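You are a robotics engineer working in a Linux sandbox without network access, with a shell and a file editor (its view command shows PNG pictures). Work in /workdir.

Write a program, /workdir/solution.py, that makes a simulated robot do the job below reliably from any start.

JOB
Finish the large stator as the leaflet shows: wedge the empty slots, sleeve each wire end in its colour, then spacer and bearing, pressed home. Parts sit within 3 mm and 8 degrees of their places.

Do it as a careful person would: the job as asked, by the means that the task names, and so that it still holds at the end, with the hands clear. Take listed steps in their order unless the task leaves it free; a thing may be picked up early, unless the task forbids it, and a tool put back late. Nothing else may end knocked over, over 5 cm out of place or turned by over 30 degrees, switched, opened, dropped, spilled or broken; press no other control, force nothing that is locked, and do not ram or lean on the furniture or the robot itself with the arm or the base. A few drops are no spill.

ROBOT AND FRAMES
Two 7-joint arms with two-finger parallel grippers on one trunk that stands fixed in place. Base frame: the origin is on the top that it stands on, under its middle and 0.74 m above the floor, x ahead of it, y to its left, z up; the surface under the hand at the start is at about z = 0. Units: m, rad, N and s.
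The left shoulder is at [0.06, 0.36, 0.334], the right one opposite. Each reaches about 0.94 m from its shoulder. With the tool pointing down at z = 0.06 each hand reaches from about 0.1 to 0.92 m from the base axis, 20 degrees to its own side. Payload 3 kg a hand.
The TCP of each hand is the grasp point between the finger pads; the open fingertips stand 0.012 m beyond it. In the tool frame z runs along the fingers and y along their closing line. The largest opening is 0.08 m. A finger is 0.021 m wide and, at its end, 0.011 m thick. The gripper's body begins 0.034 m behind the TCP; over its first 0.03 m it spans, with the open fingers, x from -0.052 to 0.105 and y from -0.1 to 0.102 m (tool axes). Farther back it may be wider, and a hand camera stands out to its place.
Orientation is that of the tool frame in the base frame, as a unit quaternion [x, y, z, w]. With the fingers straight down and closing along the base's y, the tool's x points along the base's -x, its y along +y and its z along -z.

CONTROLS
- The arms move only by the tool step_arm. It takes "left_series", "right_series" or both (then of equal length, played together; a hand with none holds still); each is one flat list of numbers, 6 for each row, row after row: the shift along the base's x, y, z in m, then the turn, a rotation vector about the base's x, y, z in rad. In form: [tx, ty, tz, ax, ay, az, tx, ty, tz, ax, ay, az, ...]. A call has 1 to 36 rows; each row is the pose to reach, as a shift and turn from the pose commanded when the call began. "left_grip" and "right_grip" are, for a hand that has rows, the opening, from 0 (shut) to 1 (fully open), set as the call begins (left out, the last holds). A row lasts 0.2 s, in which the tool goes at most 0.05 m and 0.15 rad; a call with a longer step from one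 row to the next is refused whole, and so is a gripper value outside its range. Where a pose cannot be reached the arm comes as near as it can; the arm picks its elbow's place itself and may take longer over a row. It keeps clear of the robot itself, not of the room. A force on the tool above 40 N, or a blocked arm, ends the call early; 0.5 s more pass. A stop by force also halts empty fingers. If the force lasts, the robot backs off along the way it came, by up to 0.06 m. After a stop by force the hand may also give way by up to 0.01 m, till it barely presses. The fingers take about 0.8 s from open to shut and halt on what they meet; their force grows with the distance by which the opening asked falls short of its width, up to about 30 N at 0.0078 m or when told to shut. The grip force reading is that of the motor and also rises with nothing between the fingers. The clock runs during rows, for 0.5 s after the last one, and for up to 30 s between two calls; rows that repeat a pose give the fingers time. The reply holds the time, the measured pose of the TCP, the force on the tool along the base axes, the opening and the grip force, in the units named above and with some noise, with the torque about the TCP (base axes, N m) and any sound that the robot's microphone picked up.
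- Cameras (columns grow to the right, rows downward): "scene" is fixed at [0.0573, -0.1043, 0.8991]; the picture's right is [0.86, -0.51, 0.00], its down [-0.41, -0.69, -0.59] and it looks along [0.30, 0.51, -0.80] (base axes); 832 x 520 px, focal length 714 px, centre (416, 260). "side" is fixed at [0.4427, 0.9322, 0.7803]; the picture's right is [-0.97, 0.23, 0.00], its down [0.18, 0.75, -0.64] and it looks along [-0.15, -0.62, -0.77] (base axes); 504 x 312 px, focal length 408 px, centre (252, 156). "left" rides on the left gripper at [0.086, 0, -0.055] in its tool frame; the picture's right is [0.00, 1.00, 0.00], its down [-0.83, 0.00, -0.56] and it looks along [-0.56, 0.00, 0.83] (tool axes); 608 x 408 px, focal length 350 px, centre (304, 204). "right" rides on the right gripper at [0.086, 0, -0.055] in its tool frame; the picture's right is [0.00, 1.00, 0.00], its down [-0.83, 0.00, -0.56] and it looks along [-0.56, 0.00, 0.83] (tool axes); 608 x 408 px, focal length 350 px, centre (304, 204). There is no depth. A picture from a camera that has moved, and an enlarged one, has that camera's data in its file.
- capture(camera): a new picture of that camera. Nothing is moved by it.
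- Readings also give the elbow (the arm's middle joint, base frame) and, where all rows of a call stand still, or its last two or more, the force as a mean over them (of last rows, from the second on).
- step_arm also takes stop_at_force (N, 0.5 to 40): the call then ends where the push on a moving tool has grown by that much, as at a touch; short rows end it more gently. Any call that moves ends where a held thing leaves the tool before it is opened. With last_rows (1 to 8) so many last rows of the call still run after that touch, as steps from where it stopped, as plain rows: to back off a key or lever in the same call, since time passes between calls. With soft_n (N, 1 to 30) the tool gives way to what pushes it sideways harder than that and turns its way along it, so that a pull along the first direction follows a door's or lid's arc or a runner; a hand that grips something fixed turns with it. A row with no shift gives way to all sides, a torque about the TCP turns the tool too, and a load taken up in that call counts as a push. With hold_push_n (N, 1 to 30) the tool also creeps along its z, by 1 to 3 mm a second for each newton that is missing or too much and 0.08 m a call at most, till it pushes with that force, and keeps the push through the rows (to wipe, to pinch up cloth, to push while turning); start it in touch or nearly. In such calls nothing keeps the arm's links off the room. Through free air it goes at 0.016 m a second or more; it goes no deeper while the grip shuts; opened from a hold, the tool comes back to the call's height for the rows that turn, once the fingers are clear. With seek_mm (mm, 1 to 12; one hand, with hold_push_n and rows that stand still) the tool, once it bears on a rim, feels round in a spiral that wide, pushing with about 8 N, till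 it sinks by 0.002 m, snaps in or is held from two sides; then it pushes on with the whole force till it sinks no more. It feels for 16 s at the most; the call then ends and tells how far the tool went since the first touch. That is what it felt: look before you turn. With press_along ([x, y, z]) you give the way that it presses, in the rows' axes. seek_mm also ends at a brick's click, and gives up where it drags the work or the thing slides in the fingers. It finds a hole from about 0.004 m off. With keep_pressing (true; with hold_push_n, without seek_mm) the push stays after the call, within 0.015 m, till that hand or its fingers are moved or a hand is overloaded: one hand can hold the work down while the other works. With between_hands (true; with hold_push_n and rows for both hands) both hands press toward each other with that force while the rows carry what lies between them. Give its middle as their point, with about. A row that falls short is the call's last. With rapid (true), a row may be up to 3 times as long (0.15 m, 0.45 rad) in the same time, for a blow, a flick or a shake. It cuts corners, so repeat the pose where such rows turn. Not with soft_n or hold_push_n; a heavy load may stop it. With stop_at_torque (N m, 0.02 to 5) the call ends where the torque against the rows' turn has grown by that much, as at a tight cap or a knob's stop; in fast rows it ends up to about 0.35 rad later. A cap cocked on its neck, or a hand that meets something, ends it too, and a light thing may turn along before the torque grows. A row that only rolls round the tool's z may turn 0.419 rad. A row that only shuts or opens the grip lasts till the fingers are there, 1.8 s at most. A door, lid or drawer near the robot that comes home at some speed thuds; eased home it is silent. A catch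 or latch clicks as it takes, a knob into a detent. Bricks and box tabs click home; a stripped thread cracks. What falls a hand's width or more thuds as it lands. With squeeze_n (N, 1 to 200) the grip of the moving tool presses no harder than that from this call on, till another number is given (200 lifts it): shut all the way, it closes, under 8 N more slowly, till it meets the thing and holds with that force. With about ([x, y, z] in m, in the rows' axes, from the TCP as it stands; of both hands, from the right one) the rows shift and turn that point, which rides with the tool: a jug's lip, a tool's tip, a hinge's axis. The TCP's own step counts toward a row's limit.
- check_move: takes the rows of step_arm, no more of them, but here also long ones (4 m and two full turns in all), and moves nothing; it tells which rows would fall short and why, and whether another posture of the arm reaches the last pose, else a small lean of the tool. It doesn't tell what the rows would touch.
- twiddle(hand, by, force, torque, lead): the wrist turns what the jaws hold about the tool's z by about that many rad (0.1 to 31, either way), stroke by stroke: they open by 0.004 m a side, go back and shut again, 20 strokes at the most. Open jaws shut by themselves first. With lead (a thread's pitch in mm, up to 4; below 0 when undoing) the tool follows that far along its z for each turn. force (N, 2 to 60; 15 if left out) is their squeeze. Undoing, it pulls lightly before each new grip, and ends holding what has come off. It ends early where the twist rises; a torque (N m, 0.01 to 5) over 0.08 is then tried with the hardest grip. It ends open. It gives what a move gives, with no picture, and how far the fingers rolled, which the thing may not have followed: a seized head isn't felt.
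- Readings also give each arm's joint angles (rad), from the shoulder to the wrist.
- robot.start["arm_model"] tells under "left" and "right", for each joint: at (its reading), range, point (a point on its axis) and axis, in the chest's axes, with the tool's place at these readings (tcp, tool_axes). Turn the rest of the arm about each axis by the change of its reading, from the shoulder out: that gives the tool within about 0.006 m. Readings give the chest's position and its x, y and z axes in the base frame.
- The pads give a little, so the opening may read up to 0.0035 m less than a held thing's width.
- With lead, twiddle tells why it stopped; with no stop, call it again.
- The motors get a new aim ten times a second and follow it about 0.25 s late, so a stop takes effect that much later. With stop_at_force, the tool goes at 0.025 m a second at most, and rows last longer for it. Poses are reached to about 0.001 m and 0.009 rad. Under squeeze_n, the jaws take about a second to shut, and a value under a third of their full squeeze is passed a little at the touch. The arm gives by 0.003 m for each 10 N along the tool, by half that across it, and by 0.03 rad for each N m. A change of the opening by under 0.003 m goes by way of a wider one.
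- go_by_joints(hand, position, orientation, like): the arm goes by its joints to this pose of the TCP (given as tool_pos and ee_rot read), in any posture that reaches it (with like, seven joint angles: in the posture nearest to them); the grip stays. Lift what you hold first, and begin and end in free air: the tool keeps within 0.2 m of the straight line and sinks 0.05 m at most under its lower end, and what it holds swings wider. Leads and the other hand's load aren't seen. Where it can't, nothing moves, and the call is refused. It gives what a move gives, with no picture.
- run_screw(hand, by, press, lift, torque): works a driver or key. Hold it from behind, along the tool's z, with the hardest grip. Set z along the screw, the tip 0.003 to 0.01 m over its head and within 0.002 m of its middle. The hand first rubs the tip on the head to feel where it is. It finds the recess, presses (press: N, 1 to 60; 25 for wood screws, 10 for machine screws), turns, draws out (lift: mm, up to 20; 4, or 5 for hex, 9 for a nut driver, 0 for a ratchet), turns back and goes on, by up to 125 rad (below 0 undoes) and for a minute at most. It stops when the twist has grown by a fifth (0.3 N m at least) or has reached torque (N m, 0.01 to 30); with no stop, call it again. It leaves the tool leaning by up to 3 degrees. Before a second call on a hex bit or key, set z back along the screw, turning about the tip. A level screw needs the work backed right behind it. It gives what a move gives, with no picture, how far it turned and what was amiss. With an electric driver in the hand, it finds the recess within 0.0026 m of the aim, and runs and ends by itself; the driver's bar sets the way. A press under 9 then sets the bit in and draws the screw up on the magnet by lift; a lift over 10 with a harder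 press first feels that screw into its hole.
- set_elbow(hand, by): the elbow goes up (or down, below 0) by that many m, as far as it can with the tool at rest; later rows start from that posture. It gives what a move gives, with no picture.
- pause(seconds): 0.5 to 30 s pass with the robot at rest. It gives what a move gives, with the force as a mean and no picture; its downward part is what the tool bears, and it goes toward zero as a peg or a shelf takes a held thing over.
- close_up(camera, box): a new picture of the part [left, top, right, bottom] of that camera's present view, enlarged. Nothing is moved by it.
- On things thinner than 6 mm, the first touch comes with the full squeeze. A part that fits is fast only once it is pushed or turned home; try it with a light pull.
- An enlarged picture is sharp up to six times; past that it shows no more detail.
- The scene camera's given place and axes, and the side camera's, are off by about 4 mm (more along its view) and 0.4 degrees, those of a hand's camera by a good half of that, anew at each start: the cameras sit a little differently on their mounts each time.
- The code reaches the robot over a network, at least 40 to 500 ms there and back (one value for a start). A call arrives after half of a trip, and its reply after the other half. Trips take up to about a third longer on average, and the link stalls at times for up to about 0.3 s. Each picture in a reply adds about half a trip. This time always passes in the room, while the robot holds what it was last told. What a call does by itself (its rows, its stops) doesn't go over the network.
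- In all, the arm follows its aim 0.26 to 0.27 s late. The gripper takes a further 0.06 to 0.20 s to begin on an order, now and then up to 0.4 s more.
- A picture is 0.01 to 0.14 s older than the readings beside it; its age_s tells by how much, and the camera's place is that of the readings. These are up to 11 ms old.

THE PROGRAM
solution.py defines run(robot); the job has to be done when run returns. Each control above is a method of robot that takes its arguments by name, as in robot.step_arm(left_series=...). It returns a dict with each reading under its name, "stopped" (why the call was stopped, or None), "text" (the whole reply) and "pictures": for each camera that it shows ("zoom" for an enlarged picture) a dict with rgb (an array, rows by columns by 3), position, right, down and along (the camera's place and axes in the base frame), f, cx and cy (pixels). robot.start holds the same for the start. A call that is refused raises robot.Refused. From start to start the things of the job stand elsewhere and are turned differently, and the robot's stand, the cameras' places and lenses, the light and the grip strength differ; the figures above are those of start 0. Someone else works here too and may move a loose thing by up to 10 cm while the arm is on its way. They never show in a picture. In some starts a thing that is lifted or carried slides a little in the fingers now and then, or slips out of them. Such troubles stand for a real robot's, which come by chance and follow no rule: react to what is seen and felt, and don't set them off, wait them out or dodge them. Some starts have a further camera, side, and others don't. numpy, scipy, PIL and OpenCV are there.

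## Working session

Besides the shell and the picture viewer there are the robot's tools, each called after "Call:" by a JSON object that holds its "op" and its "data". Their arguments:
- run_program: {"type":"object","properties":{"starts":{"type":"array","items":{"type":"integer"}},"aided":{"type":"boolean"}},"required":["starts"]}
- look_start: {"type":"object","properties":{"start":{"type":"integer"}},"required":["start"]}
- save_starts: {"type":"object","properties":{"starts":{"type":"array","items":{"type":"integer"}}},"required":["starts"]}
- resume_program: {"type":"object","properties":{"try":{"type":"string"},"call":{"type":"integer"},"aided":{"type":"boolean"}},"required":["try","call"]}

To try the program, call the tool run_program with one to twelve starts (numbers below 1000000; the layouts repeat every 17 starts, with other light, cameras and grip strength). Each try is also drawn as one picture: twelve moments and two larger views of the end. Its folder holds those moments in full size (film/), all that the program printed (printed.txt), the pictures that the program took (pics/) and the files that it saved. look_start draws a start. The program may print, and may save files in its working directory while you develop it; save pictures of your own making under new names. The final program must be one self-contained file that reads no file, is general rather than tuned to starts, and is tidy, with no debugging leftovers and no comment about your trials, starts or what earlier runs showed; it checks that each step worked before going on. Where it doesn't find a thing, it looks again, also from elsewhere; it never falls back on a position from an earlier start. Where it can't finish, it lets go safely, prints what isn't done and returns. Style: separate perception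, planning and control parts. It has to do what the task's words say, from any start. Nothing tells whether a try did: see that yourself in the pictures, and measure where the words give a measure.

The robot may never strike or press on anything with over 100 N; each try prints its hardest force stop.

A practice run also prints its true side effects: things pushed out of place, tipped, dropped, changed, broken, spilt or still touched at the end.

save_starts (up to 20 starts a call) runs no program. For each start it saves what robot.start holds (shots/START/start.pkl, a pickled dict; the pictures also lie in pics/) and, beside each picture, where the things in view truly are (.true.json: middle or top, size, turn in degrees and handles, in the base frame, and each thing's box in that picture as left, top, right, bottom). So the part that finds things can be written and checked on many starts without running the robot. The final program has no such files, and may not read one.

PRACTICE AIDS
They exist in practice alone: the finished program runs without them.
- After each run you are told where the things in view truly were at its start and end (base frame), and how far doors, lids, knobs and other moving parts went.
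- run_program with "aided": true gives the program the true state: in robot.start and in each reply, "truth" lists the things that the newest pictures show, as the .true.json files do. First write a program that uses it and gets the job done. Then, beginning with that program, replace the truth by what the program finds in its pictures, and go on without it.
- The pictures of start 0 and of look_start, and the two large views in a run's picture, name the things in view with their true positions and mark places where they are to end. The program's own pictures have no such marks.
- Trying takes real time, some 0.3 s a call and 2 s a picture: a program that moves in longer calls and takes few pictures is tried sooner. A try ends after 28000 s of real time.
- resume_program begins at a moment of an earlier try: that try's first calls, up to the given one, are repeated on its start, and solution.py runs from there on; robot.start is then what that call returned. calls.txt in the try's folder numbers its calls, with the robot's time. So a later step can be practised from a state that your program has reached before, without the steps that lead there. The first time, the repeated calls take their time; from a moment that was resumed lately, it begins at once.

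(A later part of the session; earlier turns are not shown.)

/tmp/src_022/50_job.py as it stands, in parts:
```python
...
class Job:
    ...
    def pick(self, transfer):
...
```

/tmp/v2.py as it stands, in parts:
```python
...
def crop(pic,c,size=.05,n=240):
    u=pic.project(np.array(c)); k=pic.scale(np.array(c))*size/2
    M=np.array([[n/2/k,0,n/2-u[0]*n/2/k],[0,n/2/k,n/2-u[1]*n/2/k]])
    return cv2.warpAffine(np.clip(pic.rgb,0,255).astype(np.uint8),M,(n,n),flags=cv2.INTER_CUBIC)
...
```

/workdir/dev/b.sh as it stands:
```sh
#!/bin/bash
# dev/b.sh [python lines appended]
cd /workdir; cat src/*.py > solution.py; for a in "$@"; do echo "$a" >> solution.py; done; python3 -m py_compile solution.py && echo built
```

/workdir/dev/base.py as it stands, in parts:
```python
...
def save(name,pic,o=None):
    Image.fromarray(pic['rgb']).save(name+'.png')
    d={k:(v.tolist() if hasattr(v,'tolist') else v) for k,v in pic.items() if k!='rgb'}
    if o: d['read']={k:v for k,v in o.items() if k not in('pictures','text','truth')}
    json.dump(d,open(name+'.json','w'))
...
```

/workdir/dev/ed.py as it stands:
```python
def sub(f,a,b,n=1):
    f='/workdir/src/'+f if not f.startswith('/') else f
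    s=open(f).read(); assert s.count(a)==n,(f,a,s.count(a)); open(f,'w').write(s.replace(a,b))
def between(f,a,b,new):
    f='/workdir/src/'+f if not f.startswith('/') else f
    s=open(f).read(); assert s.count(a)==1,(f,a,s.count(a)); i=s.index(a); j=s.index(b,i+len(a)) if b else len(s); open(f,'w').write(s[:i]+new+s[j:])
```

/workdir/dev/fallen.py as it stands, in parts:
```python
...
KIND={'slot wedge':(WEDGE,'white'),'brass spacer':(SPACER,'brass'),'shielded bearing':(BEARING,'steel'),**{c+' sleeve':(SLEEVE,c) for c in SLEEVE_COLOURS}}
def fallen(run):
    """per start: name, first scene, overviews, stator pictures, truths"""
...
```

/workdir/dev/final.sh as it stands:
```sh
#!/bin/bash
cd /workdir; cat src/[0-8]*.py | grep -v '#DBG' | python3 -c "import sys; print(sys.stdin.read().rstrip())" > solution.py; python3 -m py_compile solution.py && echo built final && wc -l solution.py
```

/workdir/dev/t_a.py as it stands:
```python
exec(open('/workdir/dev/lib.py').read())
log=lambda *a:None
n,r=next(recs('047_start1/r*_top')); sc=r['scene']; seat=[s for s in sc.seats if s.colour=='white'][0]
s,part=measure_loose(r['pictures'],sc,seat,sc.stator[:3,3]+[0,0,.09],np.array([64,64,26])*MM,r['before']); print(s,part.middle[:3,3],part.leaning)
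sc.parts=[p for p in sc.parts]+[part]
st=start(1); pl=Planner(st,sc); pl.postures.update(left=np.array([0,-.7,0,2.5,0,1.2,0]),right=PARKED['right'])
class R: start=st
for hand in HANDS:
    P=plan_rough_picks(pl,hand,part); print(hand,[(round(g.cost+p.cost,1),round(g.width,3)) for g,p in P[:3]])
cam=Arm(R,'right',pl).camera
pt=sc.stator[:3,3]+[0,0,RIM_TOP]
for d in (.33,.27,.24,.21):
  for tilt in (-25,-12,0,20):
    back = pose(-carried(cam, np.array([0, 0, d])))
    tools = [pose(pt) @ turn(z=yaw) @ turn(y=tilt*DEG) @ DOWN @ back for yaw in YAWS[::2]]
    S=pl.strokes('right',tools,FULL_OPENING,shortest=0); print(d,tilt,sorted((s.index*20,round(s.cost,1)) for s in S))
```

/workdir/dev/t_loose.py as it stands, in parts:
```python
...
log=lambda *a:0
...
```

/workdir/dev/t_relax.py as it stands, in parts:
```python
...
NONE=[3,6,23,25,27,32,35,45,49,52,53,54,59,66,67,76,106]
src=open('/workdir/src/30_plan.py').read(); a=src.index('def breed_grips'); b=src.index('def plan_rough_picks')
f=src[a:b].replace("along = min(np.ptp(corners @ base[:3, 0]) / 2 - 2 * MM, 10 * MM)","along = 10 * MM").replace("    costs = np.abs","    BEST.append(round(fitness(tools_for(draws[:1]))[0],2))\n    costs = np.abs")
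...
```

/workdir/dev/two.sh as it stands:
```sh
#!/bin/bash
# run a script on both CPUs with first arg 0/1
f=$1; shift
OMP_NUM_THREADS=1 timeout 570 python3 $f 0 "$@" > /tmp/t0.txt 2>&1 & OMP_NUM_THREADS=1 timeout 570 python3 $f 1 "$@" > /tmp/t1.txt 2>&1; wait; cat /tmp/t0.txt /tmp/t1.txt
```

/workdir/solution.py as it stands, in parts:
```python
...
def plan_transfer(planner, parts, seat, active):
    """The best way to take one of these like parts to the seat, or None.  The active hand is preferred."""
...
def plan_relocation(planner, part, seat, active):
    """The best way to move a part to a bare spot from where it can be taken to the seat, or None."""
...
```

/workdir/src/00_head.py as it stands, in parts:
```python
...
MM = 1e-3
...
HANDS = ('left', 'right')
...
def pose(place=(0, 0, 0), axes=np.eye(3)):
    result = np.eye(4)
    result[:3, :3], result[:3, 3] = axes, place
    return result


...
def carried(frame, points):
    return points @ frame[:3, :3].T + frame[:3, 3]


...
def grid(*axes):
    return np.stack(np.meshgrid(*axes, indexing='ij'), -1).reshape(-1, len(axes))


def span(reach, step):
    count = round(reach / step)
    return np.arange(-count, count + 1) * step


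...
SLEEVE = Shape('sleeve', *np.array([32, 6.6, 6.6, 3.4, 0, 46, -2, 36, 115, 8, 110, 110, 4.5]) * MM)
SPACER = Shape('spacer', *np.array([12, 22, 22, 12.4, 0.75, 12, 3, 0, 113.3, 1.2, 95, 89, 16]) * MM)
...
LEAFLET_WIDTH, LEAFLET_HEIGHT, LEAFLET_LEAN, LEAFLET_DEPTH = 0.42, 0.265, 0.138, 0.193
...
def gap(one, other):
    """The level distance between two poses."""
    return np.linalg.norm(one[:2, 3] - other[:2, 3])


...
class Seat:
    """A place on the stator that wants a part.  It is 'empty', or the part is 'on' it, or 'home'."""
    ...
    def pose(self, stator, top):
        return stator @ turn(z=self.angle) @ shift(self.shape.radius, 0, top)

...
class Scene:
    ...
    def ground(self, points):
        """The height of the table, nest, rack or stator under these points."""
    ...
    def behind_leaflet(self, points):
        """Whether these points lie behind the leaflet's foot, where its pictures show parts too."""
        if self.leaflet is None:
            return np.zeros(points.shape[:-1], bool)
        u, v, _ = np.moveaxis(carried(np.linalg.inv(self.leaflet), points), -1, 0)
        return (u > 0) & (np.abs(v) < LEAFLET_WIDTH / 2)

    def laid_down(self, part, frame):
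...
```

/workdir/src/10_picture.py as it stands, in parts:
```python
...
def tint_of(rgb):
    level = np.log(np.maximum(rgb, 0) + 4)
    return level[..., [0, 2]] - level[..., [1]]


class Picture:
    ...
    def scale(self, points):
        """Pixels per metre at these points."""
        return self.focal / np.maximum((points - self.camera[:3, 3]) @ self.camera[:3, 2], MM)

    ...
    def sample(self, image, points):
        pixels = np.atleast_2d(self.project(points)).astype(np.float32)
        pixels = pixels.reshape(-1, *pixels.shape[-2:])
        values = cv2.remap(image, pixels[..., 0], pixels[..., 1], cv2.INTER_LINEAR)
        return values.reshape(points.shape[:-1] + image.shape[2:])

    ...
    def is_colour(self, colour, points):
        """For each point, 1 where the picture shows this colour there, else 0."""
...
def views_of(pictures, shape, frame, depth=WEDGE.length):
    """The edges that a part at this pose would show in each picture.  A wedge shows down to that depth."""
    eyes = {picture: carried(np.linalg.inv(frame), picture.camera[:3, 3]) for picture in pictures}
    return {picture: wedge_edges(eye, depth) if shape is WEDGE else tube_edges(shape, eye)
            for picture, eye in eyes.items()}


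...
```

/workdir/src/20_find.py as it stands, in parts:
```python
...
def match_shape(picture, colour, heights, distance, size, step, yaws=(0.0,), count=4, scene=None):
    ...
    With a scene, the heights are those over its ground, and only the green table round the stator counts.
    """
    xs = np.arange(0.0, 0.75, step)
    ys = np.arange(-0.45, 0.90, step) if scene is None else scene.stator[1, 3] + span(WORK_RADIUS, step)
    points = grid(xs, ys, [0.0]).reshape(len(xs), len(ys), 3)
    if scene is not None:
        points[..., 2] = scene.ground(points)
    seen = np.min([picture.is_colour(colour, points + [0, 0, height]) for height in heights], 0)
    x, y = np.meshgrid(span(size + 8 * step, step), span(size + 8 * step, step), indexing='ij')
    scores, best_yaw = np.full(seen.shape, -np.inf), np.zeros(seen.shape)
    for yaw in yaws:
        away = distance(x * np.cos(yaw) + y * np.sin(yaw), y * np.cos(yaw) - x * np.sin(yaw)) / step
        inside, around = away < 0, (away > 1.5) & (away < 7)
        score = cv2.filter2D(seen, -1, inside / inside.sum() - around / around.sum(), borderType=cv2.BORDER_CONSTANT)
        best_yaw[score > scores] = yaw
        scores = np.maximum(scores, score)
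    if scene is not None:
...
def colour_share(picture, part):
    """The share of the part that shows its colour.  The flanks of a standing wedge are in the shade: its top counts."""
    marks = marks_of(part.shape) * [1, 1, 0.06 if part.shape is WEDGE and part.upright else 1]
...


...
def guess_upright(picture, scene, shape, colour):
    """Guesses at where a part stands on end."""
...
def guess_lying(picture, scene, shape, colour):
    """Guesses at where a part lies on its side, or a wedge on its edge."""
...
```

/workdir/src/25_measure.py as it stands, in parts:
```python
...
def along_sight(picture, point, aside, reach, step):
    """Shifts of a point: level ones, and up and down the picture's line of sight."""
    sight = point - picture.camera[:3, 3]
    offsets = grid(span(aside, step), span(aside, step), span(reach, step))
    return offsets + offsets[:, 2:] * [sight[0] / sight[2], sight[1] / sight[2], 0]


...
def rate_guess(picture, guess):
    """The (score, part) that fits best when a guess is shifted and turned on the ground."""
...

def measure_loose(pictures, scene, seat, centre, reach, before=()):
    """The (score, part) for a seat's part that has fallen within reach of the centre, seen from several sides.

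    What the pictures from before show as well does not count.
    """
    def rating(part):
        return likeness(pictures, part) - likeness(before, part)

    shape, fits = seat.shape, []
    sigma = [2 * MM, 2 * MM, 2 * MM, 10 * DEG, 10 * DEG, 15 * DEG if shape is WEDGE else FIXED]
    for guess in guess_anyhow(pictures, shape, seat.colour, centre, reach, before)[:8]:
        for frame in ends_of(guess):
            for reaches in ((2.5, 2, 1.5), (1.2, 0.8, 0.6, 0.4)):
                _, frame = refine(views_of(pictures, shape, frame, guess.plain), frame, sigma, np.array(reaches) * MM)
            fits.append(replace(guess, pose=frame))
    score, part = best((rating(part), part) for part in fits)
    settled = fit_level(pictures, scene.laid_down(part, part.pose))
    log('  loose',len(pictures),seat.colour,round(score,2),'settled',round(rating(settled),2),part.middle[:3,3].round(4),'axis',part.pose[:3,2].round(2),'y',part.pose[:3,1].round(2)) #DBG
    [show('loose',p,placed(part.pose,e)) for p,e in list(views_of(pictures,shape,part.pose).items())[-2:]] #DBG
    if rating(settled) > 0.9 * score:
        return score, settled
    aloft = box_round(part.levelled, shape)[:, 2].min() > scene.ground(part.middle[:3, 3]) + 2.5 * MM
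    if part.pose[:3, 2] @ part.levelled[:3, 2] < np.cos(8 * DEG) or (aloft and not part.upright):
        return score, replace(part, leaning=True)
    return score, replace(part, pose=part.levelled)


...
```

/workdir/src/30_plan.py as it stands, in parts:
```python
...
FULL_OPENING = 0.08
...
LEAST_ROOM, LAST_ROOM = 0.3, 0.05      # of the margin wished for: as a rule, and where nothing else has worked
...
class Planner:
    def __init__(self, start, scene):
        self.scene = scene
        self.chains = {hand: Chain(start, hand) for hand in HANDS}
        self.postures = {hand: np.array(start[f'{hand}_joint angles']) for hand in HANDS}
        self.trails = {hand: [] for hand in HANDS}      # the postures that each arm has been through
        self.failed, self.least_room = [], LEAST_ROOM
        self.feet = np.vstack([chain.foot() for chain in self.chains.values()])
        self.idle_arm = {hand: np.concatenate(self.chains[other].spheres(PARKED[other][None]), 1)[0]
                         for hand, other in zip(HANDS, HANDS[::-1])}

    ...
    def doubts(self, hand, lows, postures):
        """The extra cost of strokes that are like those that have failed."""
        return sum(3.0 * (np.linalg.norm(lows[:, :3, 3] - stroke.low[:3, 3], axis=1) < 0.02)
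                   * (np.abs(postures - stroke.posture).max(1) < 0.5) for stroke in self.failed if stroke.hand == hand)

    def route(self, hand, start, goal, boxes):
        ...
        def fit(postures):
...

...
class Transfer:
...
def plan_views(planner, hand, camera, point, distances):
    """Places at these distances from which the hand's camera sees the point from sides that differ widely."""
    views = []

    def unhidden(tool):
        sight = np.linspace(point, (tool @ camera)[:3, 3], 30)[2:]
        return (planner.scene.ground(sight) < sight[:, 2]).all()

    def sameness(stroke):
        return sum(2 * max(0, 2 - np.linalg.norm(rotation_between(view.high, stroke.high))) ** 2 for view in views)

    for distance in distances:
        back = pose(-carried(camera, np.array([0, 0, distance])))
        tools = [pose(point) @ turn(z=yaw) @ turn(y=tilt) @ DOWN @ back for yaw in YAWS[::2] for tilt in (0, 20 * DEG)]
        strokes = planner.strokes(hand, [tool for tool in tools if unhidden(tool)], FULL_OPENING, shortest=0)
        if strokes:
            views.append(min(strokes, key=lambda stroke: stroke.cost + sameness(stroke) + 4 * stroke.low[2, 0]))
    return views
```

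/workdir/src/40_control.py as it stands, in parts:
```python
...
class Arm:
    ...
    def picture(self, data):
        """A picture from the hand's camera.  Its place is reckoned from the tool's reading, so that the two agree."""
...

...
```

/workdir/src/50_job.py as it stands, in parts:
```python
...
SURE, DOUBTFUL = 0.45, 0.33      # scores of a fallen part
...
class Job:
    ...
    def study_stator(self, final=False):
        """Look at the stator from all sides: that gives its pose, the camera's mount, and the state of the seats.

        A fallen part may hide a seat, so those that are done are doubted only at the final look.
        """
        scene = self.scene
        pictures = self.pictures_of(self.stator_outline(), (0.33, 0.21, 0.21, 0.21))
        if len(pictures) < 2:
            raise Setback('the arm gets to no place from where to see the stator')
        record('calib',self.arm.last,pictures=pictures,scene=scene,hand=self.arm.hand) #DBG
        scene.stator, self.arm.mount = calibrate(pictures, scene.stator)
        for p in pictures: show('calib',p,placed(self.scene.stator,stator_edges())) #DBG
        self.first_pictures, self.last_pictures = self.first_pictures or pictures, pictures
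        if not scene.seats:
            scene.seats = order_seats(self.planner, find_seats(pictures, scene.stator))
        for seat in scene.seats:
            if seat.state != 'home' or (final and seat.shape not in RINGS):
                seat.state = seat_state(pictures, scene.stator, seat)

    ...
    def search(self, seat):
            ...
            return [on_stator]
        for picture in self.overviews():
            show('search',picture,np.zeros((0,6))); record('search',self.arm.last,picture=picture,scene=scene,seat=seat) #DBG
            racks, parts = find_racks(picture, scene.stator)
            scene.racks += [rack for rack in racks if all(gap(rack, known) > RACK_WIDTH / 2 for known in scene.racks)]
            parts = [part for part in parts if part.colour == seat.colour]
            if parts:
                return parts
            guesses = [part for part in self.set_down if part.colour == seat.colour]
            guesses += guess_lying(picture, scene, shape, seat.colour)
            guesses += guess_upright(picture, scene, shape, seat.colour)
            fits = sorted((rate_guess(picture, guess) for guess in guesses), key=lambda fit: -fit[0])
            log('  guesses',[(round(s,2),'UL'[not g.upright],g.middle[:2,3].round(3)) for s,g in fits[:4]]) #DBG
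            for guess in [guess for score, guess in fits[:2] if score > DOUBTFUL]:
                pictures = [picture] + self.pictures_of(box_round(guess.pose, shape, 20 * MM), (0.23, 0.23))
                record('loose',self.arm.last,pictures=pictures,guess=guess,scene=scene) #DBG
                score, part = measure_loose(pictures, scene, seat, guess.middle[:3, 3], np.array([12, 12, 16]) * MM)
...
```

View /tmp/b.png

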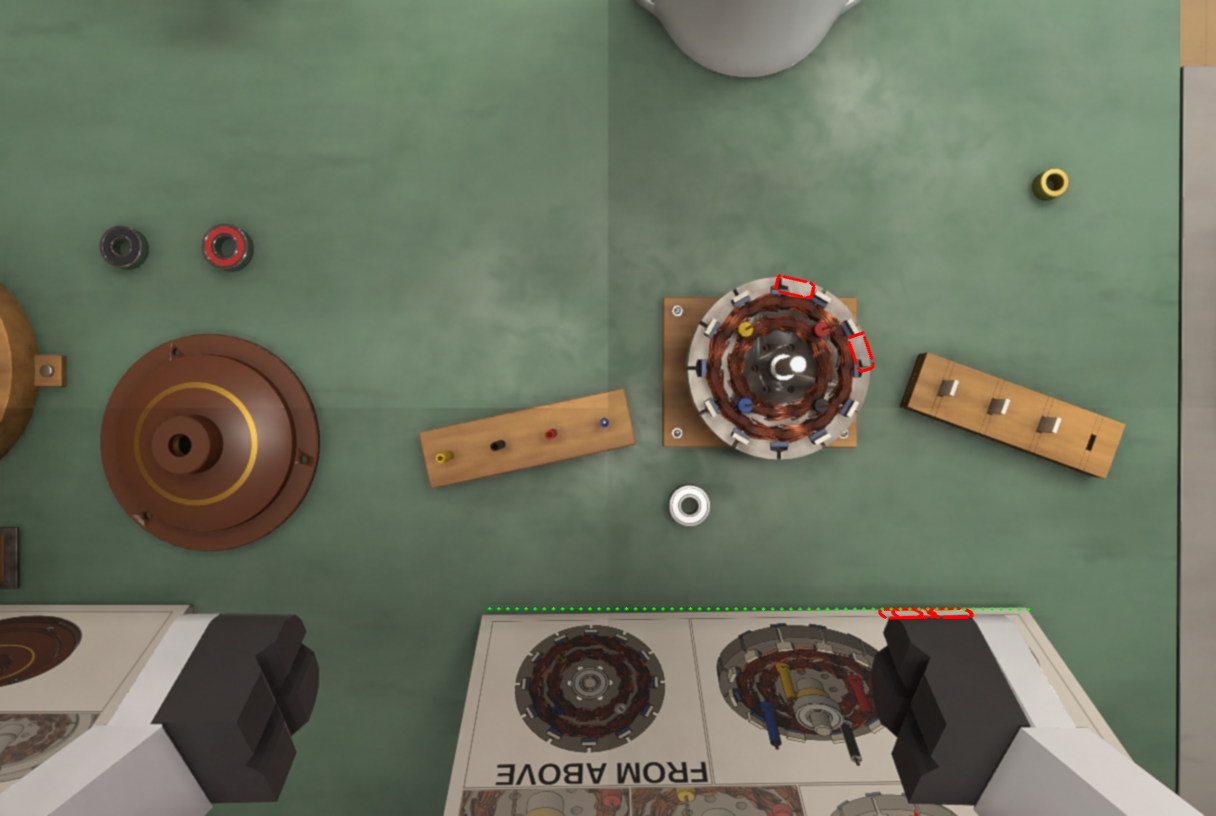

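```bash
cd /workdir; cat > /tmp/e.py <<'EOF'
exec(open('/workdir/dev/ed.py').read())
sub('00_head.py','''        """Whether these points lie behind the leaflet's foot, where its pictures show parts too."""''',
'''        """Whether these points lie at or behind the leaflet's foot, where its pictures show parts too."""''')
sub('00_head.py','''        return (u > 0) & (np.abs(v) < LEAFLET_WIDTH / 2)
''','''        return (u > -3 * MM) & (np.abs(v) < LEAFLET_WIDTH / 2)

    def hides(self, point, eye):
        """Whether the stator or a rack stands between the point and the eye."""
        sight = np.linspace(point, eye, 90)[6:]
        return (self.ground(sight) >= sight[:, 2]).any()

    def has_room_for(self, part):
        """Whether a part can be there: not in the ground, in the leaflet or in another part."""
        middle = part.middle[:3, 3]
        return (middle[2] > self.ground(middle) - 5 * MM and not self.behind_leaflet(middle)
                and all(gap(part.middle, other.middle) > other.shape.width / 2 for other in self.parts))
''')
sub('30_plan.py','''    def unhidden(tool):
        sight = np.linspace(point, (tool @ camera)[:3, 3], 30)[2:]
        return (planner.scene.ground(sight) < sight[:, 2]).all()

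''','')
sub('30_plan.py','''        strokes = planner.strokes(hand, [tool for tool in tools if unhidden(tool)], FULL_OPENING, shortest=0)
''','''        tools = [tool for tool in tools if not planner.scene.hides(point, (tool @ camera)[:3, 3])]
        strokes = planner.strokes(hand, tools, FULL_OPENING, shortest=0)
''')
sub('30_plan.py','''        self.failed, self.least_room = [], LEAST_ROOM
''','''        self.failed, self.least_room = [], LEAST_ROOM
        self.blind = dict.fromkeys(HANDS, False)      # whether a hand got to no view of the stator
''')
sub('30_plan.py','''        """The extra cost of strokes that are like those that have failed."""
        return sum(3.0 * (np.linalg.norm(lows[:, :3, 3] - stroke.low[:3, 3], axis=1) < 0.02)
                   * (np.abs(postures - stroke.posture).max(1) < 0.5) for stroke in self.failed if stroke.hand == hand)
''','''        """The extra cost of strokes that are like those that have failed, or that a hand must do blind."""
        alike = sum((np.linalg.norm(lows[:, :3, 3] - stroke.low[:3, 3], axis=1) < 0.02)
                    & (np.abs(postures - stroke.posture).max(1) < 0.5) for stroke in self.failed if stroke.hand == hand)
        return 3.0 * alike + 20.0 * self.blind[hand]
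''')
sub('50_job.py','''        if len(pictures) < 2:
''','''        self.planner.blind[self.arm.hand] = len(pictures) < 2
        if len(pictures) < 2:
''')
sub('25_measure.py','''def measure_loose(''','''def guess_loose(picture, scene, seat, hints):
    """The (score, part) guesses at where a seat's part has fallen beside the stator, the best first."""
    guesses = [hint for hint in hints if hint.colour == seat.colour]
    guesses += guess_lying(picture, scene, seat.shape, seat.colour)
    guesses += guess_upright(picture, scene, seat.shape, seat.colour)
    fits = [rate_guess(picture, guess) for guess in guesses if not scene.hides(guess.middle[:3, 3], picture.eye)]
    return sorted((fit for fit in fits if scene.has_room_for(fit[1])), key=lambda fit: -fit[0])


def measure_loose(''')
between('50_job.py','''            guesses = [part for part in self.set_down''','''            log('  guesses\'''','''            fits = guess_loose(picture, scene, seat, self.set_down)
''')
sub('50_job.py','''                middle = part.middle[:3, 3]
                if score > SURE and middle[2] > scene.ground(middle) - 5 * MM and not scene.behind_leaflet(middle):
''','''                if score > SURE and scene.has_room_for(part):
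''')
sub('10_picture.py','''    def project(self, points):
        local = (points - self.camera[:3, 3]) @ self.camera[:3, :3]
''','''    @property
    def eye(self):
        return self.camera[:3, 3]

    def project(self, points):
        local = (points - self.eye) @ self.camera[:3, :3]
''')
sub('10_picture.py','(points - self.camera[:3, 3]) @ self.camera[:3, 2]','(points - self.eye) @ self.camera[:3, 2]')
sub('10_picture.py','carried(np.linalg.inv(frame), picture.camera[:3, 3])','carried(np.linalg.inv(frame), picture.eye)')
sub('25_measure.py','point - picture.camera[:3, 3]','point - picture.eye')
EOF
python3 /tmp/e.py; grep -n "camera\[:3, 3\]" src/*.py; cat dev/cases.py; sed -n 1,40p dev/t_loose.py
```

```text
src/10_picture.py:47:        return self.camera[:3, 3]
src/40_control.py:132:        position = self.pose[:3, 3] + camera_pose(data)[:3, :3] @ self.camera[:3, :3].T @ self.camera[:3, 3]
exec(open('/workdir/dev/lib.py').read())
def cases():
    S=lambda n:globals()[n.upper()]
    for k in(0,1):
        for st,stator,leaflet,racks,seats,spots,first,(sh,colour,frame,leaning),t in pickle.load(open('/workdir/dev/cache%d.pkl'%k,'rb')):
            sc=Scene(stator,leaflet,list(racks),[],[Seat(S(a),b,c) for a,b,c in seats],list(spots)); part=Part(S(sh),colour,frame,leaning)
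            order=[x.colour for x in sc.seats]; seat=[x for x in sc.seats if x.colour==colour][-1]
            later=set(order[order.index(colour)+1:])-{colour}
            for x in sc.seats:
                if x.colour not in later and x is not seat: x.state='home'
            sc.parts=[p for p in (Part(S(a),b,c) for a,b,c in first) if p.colour in later and gap(p.middle,part.middle)>.012]+[part]
            pl=Planner(start(st%17),sc); pl.postures.update(left=np.array([0,-.7,0,2.5,0,1.2,0]),right=PARKED['right'])
            c=part.middle[:3,3]; rel=c-stator[:3,3]; ax=part.pose[:3,2]
            d='s%d %s rel%s r%.0f leaf%.0f tilt%d dir%.0f'%(st,colour,(rel*1e3).round().astype(int).tolist(),1e3*np.hypot(*rel[:2]),-1e3*carried(np.linalg.inv(leaflet),c)[0],t['tilt'],np.arctan2(ax[1],ax[0])/DEG%180)
            yield d,pl,sc,part,seat
exec(open('/workdir/dev/fallen.py').read())
log=lambda *a:0
K=int(sys.argv[1])
if sys.argv[2]=='table':
  for i,(n,r) in enumerate(recs('03[3-9]*/r*_loose')):
    if i%2!=K or len(r['pictures'])<3 or not r['truth']: continue
    g=r['guess']; T=[t for t in r['truth'] if t['name'] in KIND and KIND[t['name']][1]==g.colour and np.linalg.norm(t['centre']-g.middle[:3,3])<.03]
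    t0=time.time(); s,p=measure_loose(r['pictures'],r['scene'],g,g.middle[:3,3],np.array([.012,.012,.016]))
    print(n,g.colour,'%.2f'%s,'tilt %.0f'%(np.arccos(np.clip(p.pose[2,2],-1,1))/DEG),'L' if p.leaning else '',[(t['tilt'],((t['centre']-p.middle[:3,3])*1e3).round(1).tolist()) for t in T] or p.middle[:3,3],'%.0fs'%(time.time()-t0),flush=True)
else:
  for n,(s,scene,over,pics,T) in enumerate(fallen('040')):
    if n%2!=K: continue
    st=scene.stator; before=[r for _,r in recs(s+'/r*_calib')][0]['pictures']; seen=set()
    go=lambda shape,colour:measure_loose(pics+over[:1],scene,Seat(shape,colour,0),st[:3,3]+[0,0,.09],np.array([.064,.064,.026]),before)
    for t in T:
        c=np.array(t['centre']); shape,colour=KIND[t['name']]; r=np.hypot(*(c-st[:3,3])[:2])
        if c[2]>.062: seen.add(colour)
        if c[2]<.062 or (shape is SLEEVE and abs(c[2]-.094)<.002): continue
        t0=time.time(); sc,p=go(shape,colour)
        print(s[4:],t['name'][:12],'r%.0f z%.0f tilt %d'%(r*1e3,c[2]*1e3,t['tilt']),'| %.2f err %.1f z%.0f tilt %.0f'%(sc,np.linalg.norm(p.middle[:3,3]-c)*1e3,p.middle[2,3]*1e3,np.arccos(np.clip(p.pose[2,2],-1,1))/DEG),'%.0fs'%(time.time()-t0),flush=True)
    print(s[4:],'ABSENT',{colour:(lambda f:'%.2f z%.0f'%(f[0],f[1].middle[2,3]*1e3))(go(shape,colour)) for shape,colour in list(KIND.values())[:4] if colour not in seen},flush=True)
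```

```bash
cd /workdir; cat dev/fallen.py; cat > dev/t_guess.py <<'EOF'
exec(open('/workdir/dev/fallen.py').read())
log=lambda *a:0
K=int(sys.argv[1]); tot=Counter()
for n,(s,scene,over,pics,T) in enumerate(fallen('040')):
    if n%2!=K: continue
    scene.parts=[]; out=[]
    for shape,colour in set(KIND.values()):
        C=[np.array(t['centre']) for t in T if KIND[t['name']][1]==colour and t['centre'][2]<.04 and np.hypot(*(t['centre']-scene.stator[:3,3])[:2])<.45]
        left=list(range(len(C)))
        for k,p in enumerate(over):
            if not left: break
            F=guess_loose(p,scene,Seat(shape,colour,0),[])[:1+len(C)]
            for i in list(left):
                hit=[(j,sc) for j,(sc,g) in enumerate(F) if sc>DOUBTFUL and np.linalg.norm(g.middle[:2,3]-C[i][:2])<.012]
                if hit: left.remove(i); tot[k]+=1
        for i in left: tot['miss']+=1; out.append((colour,((C[i]-scene.stator[:3,3])*1e3).round().tolist(),round(1e3*carried(np.linalg.inv(scene.leaflet),C[i])[0])))
    print(s,out,dict(tot),flush=True)
EOF
dev/two.sh dev/t_guess.py
```

```text
exec(open('/workdir/dev/lib.py').read())
KIND={'slot wedge':(WEDGE,'white'),'brass spacer':(SPACER,'brass'),'shielded bearing':(BEARING,'steel'),**{c+' sleeve':(SLEEVE,c) for c in SLEEVE_COLOURS}}
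def fallen(run):
    """per start: name, first scene, overviews, stator pictures, truths"""
    for d in sorted(glob.glob('/workdir/runs/'+run+'_start*')):
        s=d.split('/')[-1]; F=[r for _,r in recs(s+'/r*_fallen')]; O=[r for _,r in recs(s+'/r*_onstator')]; S=[r for _,r in recs(s+'/r*_survey')]
        T={}
        for r in F+O:
            for t in r['truth']:
                if t['name'] in KIND: T[(t['name'],tuple(np.round(t['centre'],2)))]=t
        yield s,F[0]['scene'],[r['picture'] for r in F],O[0]['pictures'],list(T.values())
040_start0 [] {0: 9, 1: 1}
040_start10 [] {0: 16, 1: 1}
040_start14 [] {0: 24, 1: 1}
040_start2 [] {0: 30, 1: 2}
040_start4 [] {0: 36, 1: 2}
040_start7 [('black', [-3.0, -86.0, 3.0], -121)] {0: 42, 1: 2, 3: 1, 'miss': 1}
040_start1 [('brass', [-30.0, 347.0, 11.0], -157)] {0: 4, 'miss': 1, 1: 1}
040_start13 [] {0: 10, 'miss': 1, 1: 1, 2: 1}
040_start16 [] {0: 19, 'miss': 1, 1: 1, 2: 1}
040_start3 [] {0: 25, 'miss': 1, 1: 1, 2: 1}
040_start6 [] {0: 34, 'miss': 1, 1: 1, 2: 1}
040_start8 [] {0: 38, 'miss': 1, 1: 6, 2: 1}
```

```bash
cd /workdir; cat > dev/t_g2.py <<'EOF'
exec(open('/workdir/dev/fallen.py').read())
log=lambda *a:0
ims=[]
for s,scene,over,pics,T in fallen('040'):
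  for name,colour,rel in (('040_start7','black',(-3,-86,3)),('040_start1','brass',(-30,347,11))):
    if s!=name: continue
    scene.parts=[]; c=scene.stator[:3,3]+np.array(rel)*MM; shape=SLEEVE if colour=='black' else SPACER
    for p in over:
        G=guess_lying(p,scene,shape,colour)+guess_upright(p,scene,shape,colour); F=[rate_guess(p,g) for g in G if np.linalg.norm(g.middle[:2,3]-c[:2])<.015]
        print(s,[round(f[0],2) for f in F],[round(f[0],2) for f in guess_loose(p,scene,Seat(shape,colour,0),[])[:3]],scene.hides(c,p.eye))
        u=p.project(c).astype(int); ims.append(np.array(Image.fromarray(p.rgb.clip(0,255).astype(np.uint8)).crop((u[0]-75,u[1]-75,u[0]+75,u[1]+75)).resize((300,300))))
Image.fromarray(np.vstack([np.hstack(ims[:4]),np.hstack(ims[4:8])])).save('/tmp/b.png')
EOF
python3 dev/t_g2.py
```

```text
040_start1 [] [0.47, 0.43, 0.41] False
040_start1 [] [0.33, 0.33, 0.33] False
040_start1 [] [0.76, 0.52, 0.46] False
040_start1 [] [0.35, 0.35, 0.31] False
040_start7 [0.23, 0.27, 0.13, 0.27] [0.49, 0.37, 0.27] False
040_start7 [] [0.3, 0.23, 0.2] True
040_start7 [0.04, 0.11, 0.02, 0.08, 0.0] [0.44, 0.29, 0.29] False
040_start7 [0.19, 0.02] [0.42, 0.35, 0.34] True
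```

View /tmp/b.png

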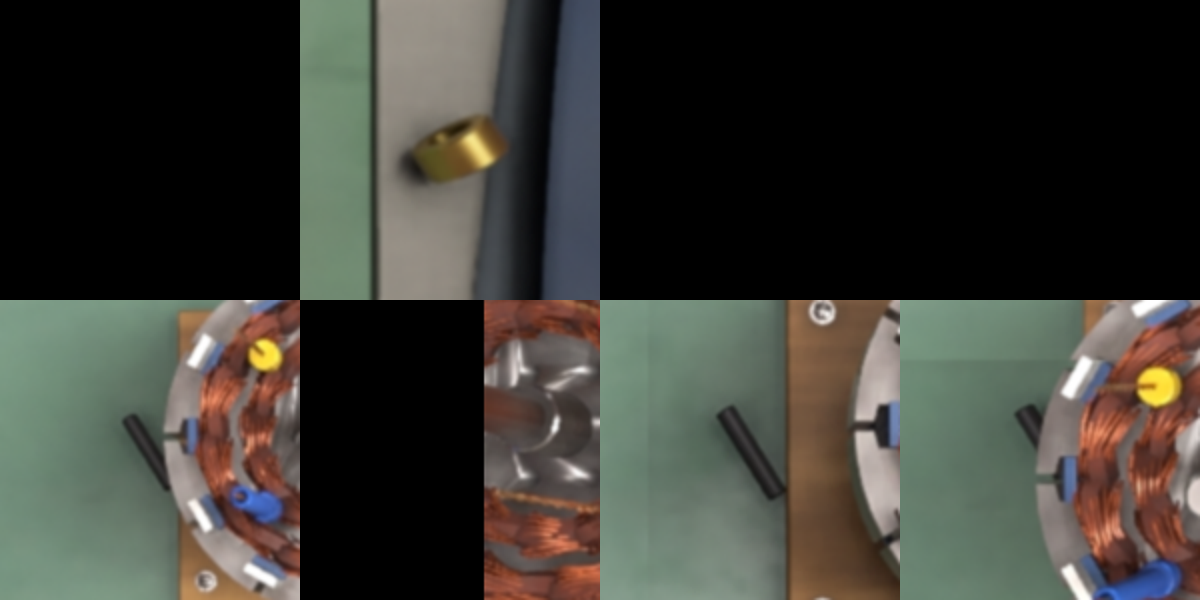

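```bash
cd /workdir; cat > dev/t_g2.py <<'EOF'
exec(open('/workdir/dev/fallen.py').read())
log=lambda *a:0
ims=[]
for s,scene,over,pics,T in fallen('040'):
    if s!='040_start7': continue
    scene.parts=[]; c=scene.stator[:3,3]+np.array((-3,-86,3))*MM; shape=SLEEVE; colour='black'
    for p in over[0],over[2]:
        pts=(grid(span(.04,.0005),span(.04,.0005),[0.])+c).reshape(161,161,3)
        rgb=p.sample(p.rgb,pts); m=p.is_colour('black',pts); print(p.brightness,p.cast,rgb[80,80],tint_of(rgb[80,80])-p.cast,rgb[80,100],rgb[60,90])
        G=guess_lying(p,scene,shape,colour)+guess_upright(p,scene,shape,colour); G=[g for g in G if np.linalg.norm(g.middle[:2,3]-c[:2])<.02]
        im=None
        for g in G:
            sc,f=rate_guess(p,g); print(g.upright,((g.middle[:3,3]-c)*1e3).round(1),g.pose[:3,2].round(2),'->',round(sc,2),((f.middle[:3,3]-c)*1e3).round(1),f.pose[:3,2].round(2),colour_share(p,f))
        ims.append(np.hstack([rgb,np.dstack([m*255]*3)]))
Image.fromarray(np.vstack(ims).clip(0,255).astype(np.uint8)).resize((966,966)).save('/tmp/b.png')
EOF
python3 dev/t_g2.py
```

```text
170.01253 [-0.028  0.053] [46.121 44.121 43.934] [ 0.068 -0.057] [161.594 153.094 148.938] [138.629 135.158 128.223]
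False [ 12.8 -10.    0.3] [-0.34  0.94  0.  ] -> 0.37 [ 12.2 -16.2   0.3] [-0.57  0.82 -0.  ] 1.0
False [-4.2 -3.   0.3] [0.87 0.5  0.  ] -> 0.23 [-2.8 -1.1  0.3] [ 0.77  0.64 -0.  ] 0.95238096
True [-9.2 -1.  13. ] [0. 0. 1.] -> 0.27 [-6.6  1.4 13. ] [-0.  0.  1.] 1.0
True [10.8  3.  13. ] [0. 0. 1.] -> 0.13 [ 3.7  0.9 13. ] [ 0. -0.  1.] 0.9047619
True [ 0.8  2.  13. ] [0. 0. 1.] -> 0.27 [-6.6  1.4 13. ] [-0.  0.  1.] 1.0
True [-19.2   3.   13. ] [0. 0. 1.] -> 0.06 [-14.1   1.1  13. ] [-0.  0.  1.] 0.47619048
150.37474 [-0.024  0.052] [56.254 54.008 55.254] [ 0.062 -0.031] [72.    76.438 69.5  ] [81. 92. 83.]
False [12.8  7.   0.3] [1. 0. 0.] -> 0.04 [14.2  8.3  0.3] [ 1.  -0.1 -0. ] 1.0
False [-17.2   7.    0.3] [1. 0. 0.] -> 0.1 [-11.7   0.6   0.3] [ 0.97 -0.22  0.  ] 1.0
True [11.8  4.  13. ] [0. 0. 1.] -> 0.11 [15.3  4.  13. ] [ 0. -0.  1.] 1.0
True [-15.2   4.   13. ] [0. 0. 1.] -> 0.02 [-14.1   7.5  13. ] [-0. -0.  1.] 1.0
True [ 5.8 -7.  13. ] [0. 0. 1.] -> 0.02 [ -1.7 -11.9  13. ] [0. 0. 1.] 0.2857143
True [-9.2 -7.  13. ] [0. 0. 1.] -> 0.08 [ -5.7 -10.6  13. ] [0. 0. 1.] 0.71428573
True [-5.2  5.  13. ] [0. 0. 1.] -> 0.0 [-8.2 12.5 13. ] [-0. -0.  1.] 0.0
```

View /tmp/b.png

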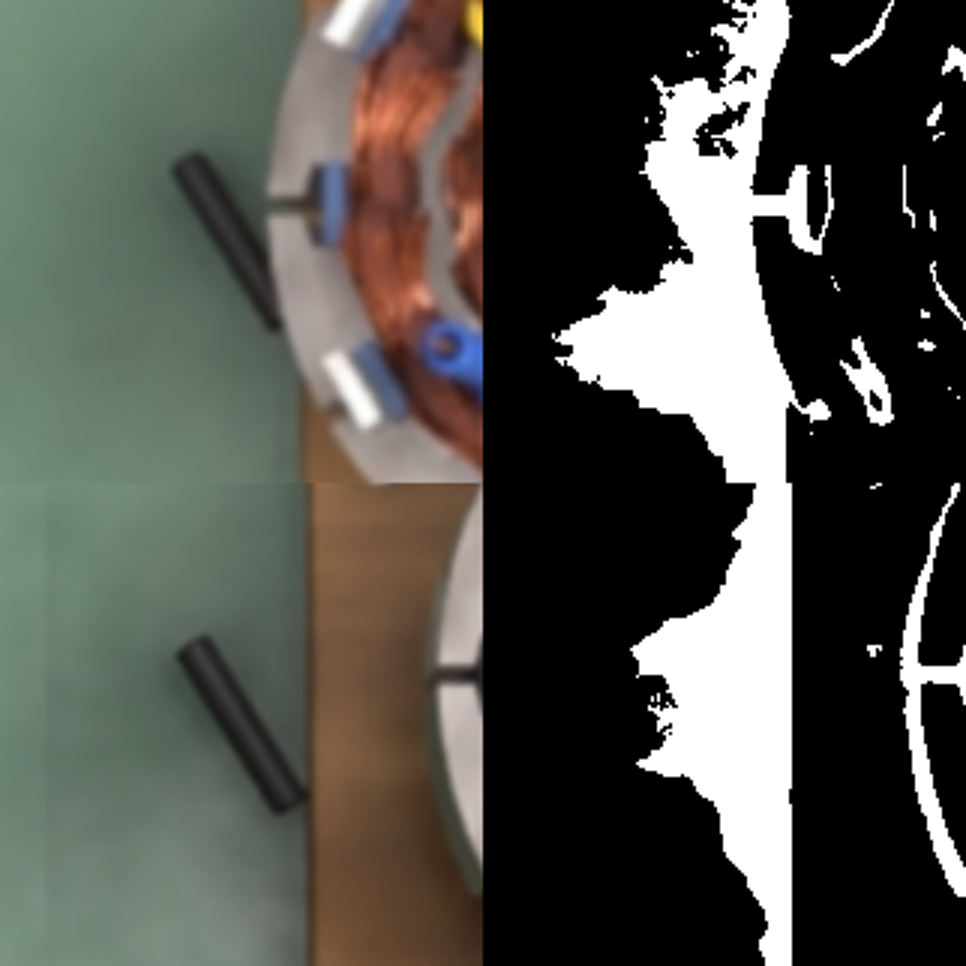

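```bash
cd /workdir; cat > dev/t_g3.py <<'EOF'
exec(open('/workdir/dev/fallen.py').read())
log=lambda *a:0
for n,(s,scene,over,pics,T) in enumerate(fallen('040')):
    if n%2!=int(sys.argv[1]): continue
    scene.parts=[]
    for t in T:
        c=np.array(t['centre'])
        if t['name']!='black sleeve' or c[2]>.04: continue
        out=[]
        for p in over:
            F=guess_loose(p,scene,Seat(SLEEVE,'black',0),[]); hit=[(j,round(sc,2)) for j,(sc,g) in enumerate(F) if np.linalg.norm(g.middle[:2,3]-c[:2])<.012][:1]
            out.append((hit,round(max([sc for sc,g in F if np.linalg.norm(g.middle[:2,3]-c[:2])>.03]+[0]),2)))
        print(s,((c-scene.stator[:3,3])*1e3).round(),out,flush=True)
EOF
dev/two.sh dev/t_g3.py
cat > /tmp/e.py <<'EOF'
exec(open('/workdir/dev/ed.py').read())
sub('20_find.py','''    x, y = np.meshgrid(span(size''','''    if colour == 'black':      # so is the shade: only what is darker than its surroundings counts
        level = picture.sample(picture.rgb, points + [0, 0, heights[0]]).max(-1)
        seen *= level < 0.85 * uniform_filter(level, round(25 * MM / step))
    x, y = np.meshgrid(span(size''')
EOF
python3 /tmp/e.py; echo; dev/two.sh dev/t_g3.py
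```

```text
040_start0 [180.  -4.   3.] [([(0, 0.62)], 0.32), ([(0, 0.58)], 0.37), ([(0, 0.76)], 0.37), ([], 0.37)]
040_start14 [  47. -100.    3.] [([(0, 0.79)], 0.31), ([(0, 0.69)], 0.31), ([(0, 0.74)], 0.28), ([(0, 0.65)], 0.36)]
040_start2 [  50. -107.    3.] [([(0, 0.77)], 0.33), ([(0, 0.66)], 0.31), ([(0, 0.62)], 0.12), ([(0, 0.71)], 0.38)]
040_start7 [ -3. -86.   3.] [([(2, 0.27)], 0.49), ([], 0.3), ([(12, 0.1)], 0.44), ([], 0.42)]
040_start1 [  60. -117.    3.] [([(0, 0.73)], 0.45), ([(0, 0.69)], 0.37), ([(0, 0.79)], 0.29), ([(0, 0.68)], 0.26)]
040_start13 [   6. -151.   30.] [([(0, 0.71)], 0.27), ([], 0.24), ([(0, 0.76)], 0.27), ([(0, 0.78)], 0.32)]
040_start16 [ 63. -50.   3.] [([(0, 0.45)], 0.28), ([], 0.09), ([(0, 0.72)], 0.33), ([], 0.3)]
040_start6 [  14. -328.    3.] [([(0, 0.66)], 0.31), ([], 0.23), ([(0, 0.64)], 0.34), ([], 0.33)]
040_start8 [ 104. -155.    3.] [([], 0.29), ([(0, 0.79)], 0.36), ([], 0.3)]

040_start0 [180.  -4.   3.] [([(0, 0.62)], 0.32), ([(0, 0.58)], 0.37), ([(0, 0.76)], 0.37), ([], 0.37)]
040_start14 [  47. -100.    3.] [([(0, 0.79)], 0.33), ([(0, 0.69)], 0.31), ([(0, 0.74)], 0.24), ([(0, 0.65)], 0.36)]
040_start2 [  50. -107.    3.] [([(0, 0.77)], 0.33), ([(0, 0.66)], 0.31), ([(0, 0.62)], 0.2), ([(0, 0.71)], 0.38)]
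040_start7 [ -3. -86.   3.] [([(2, 0.27)], 0.49), ([], 0.3), ([(0, 0.63)], 0.29), ([], 0.42)]
040_start1 [  60. -117.    3.] [([(0, 0.73)], 0.18), ([(0, 0.69)], 0.37), ([(0, 0.79)], 0.29), ([(0, 0.68)], 0.36)]
040_start13 [   6. -151.   30.] [([(0, 0.71)], 0.27), ([], 0.25), ([], 0.31), ([(0, 0.78)], 0.3)]
040_start16 [ 63. -50.   3.] [([(0, 0.45)], 0.31), ([], 0), ([(0, 0.72)], 0.33), ([], 0.3)]
040_start6 [  14. -328.    3.] [([(0, 0.66)], 0.31), ([], 0.19), ([(0, 0.64)], 0.34), ([], 0.33)]
040_start8 [ 104. -155.    3.] [([], 0.27), ([(0, 0.79)], 0.36), ([], 0.31)]
```

```bash
cd /workdir; cat > /tmp/e.py <<'EOF'
s=open('/workdir/dev/t_a.py').read().split('class R:')[0]
exec(s)
for b in (False,True):
    pl.blind['right']=b; t=plan_transfer(pl,[part],seat,'left'); r=plan_relocation(pl,part,seat,'left'); print(b,t and (t.pick.hand,t.cost),r and (r.pick.hand,r.cost))
EOF
python3 /tmp/e.py; dev/final.sh; awk 'length>120' solution.py; python3 -m pyflakes solution.py 2>&1 | head; cp -r src old/src_048; dev/b.sh "stress()" "MOST_SETBACKS=7" "WHERE[:]=[.02,.85]"
```

```text
0.9119543106766308 [0.344 0.438 0.078] False
False None ('right', 9.677744027336635)
True None ('left', 11.720344639597517)
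built final
2006 solution.py
python3.13: No module named pyflakes
built
```

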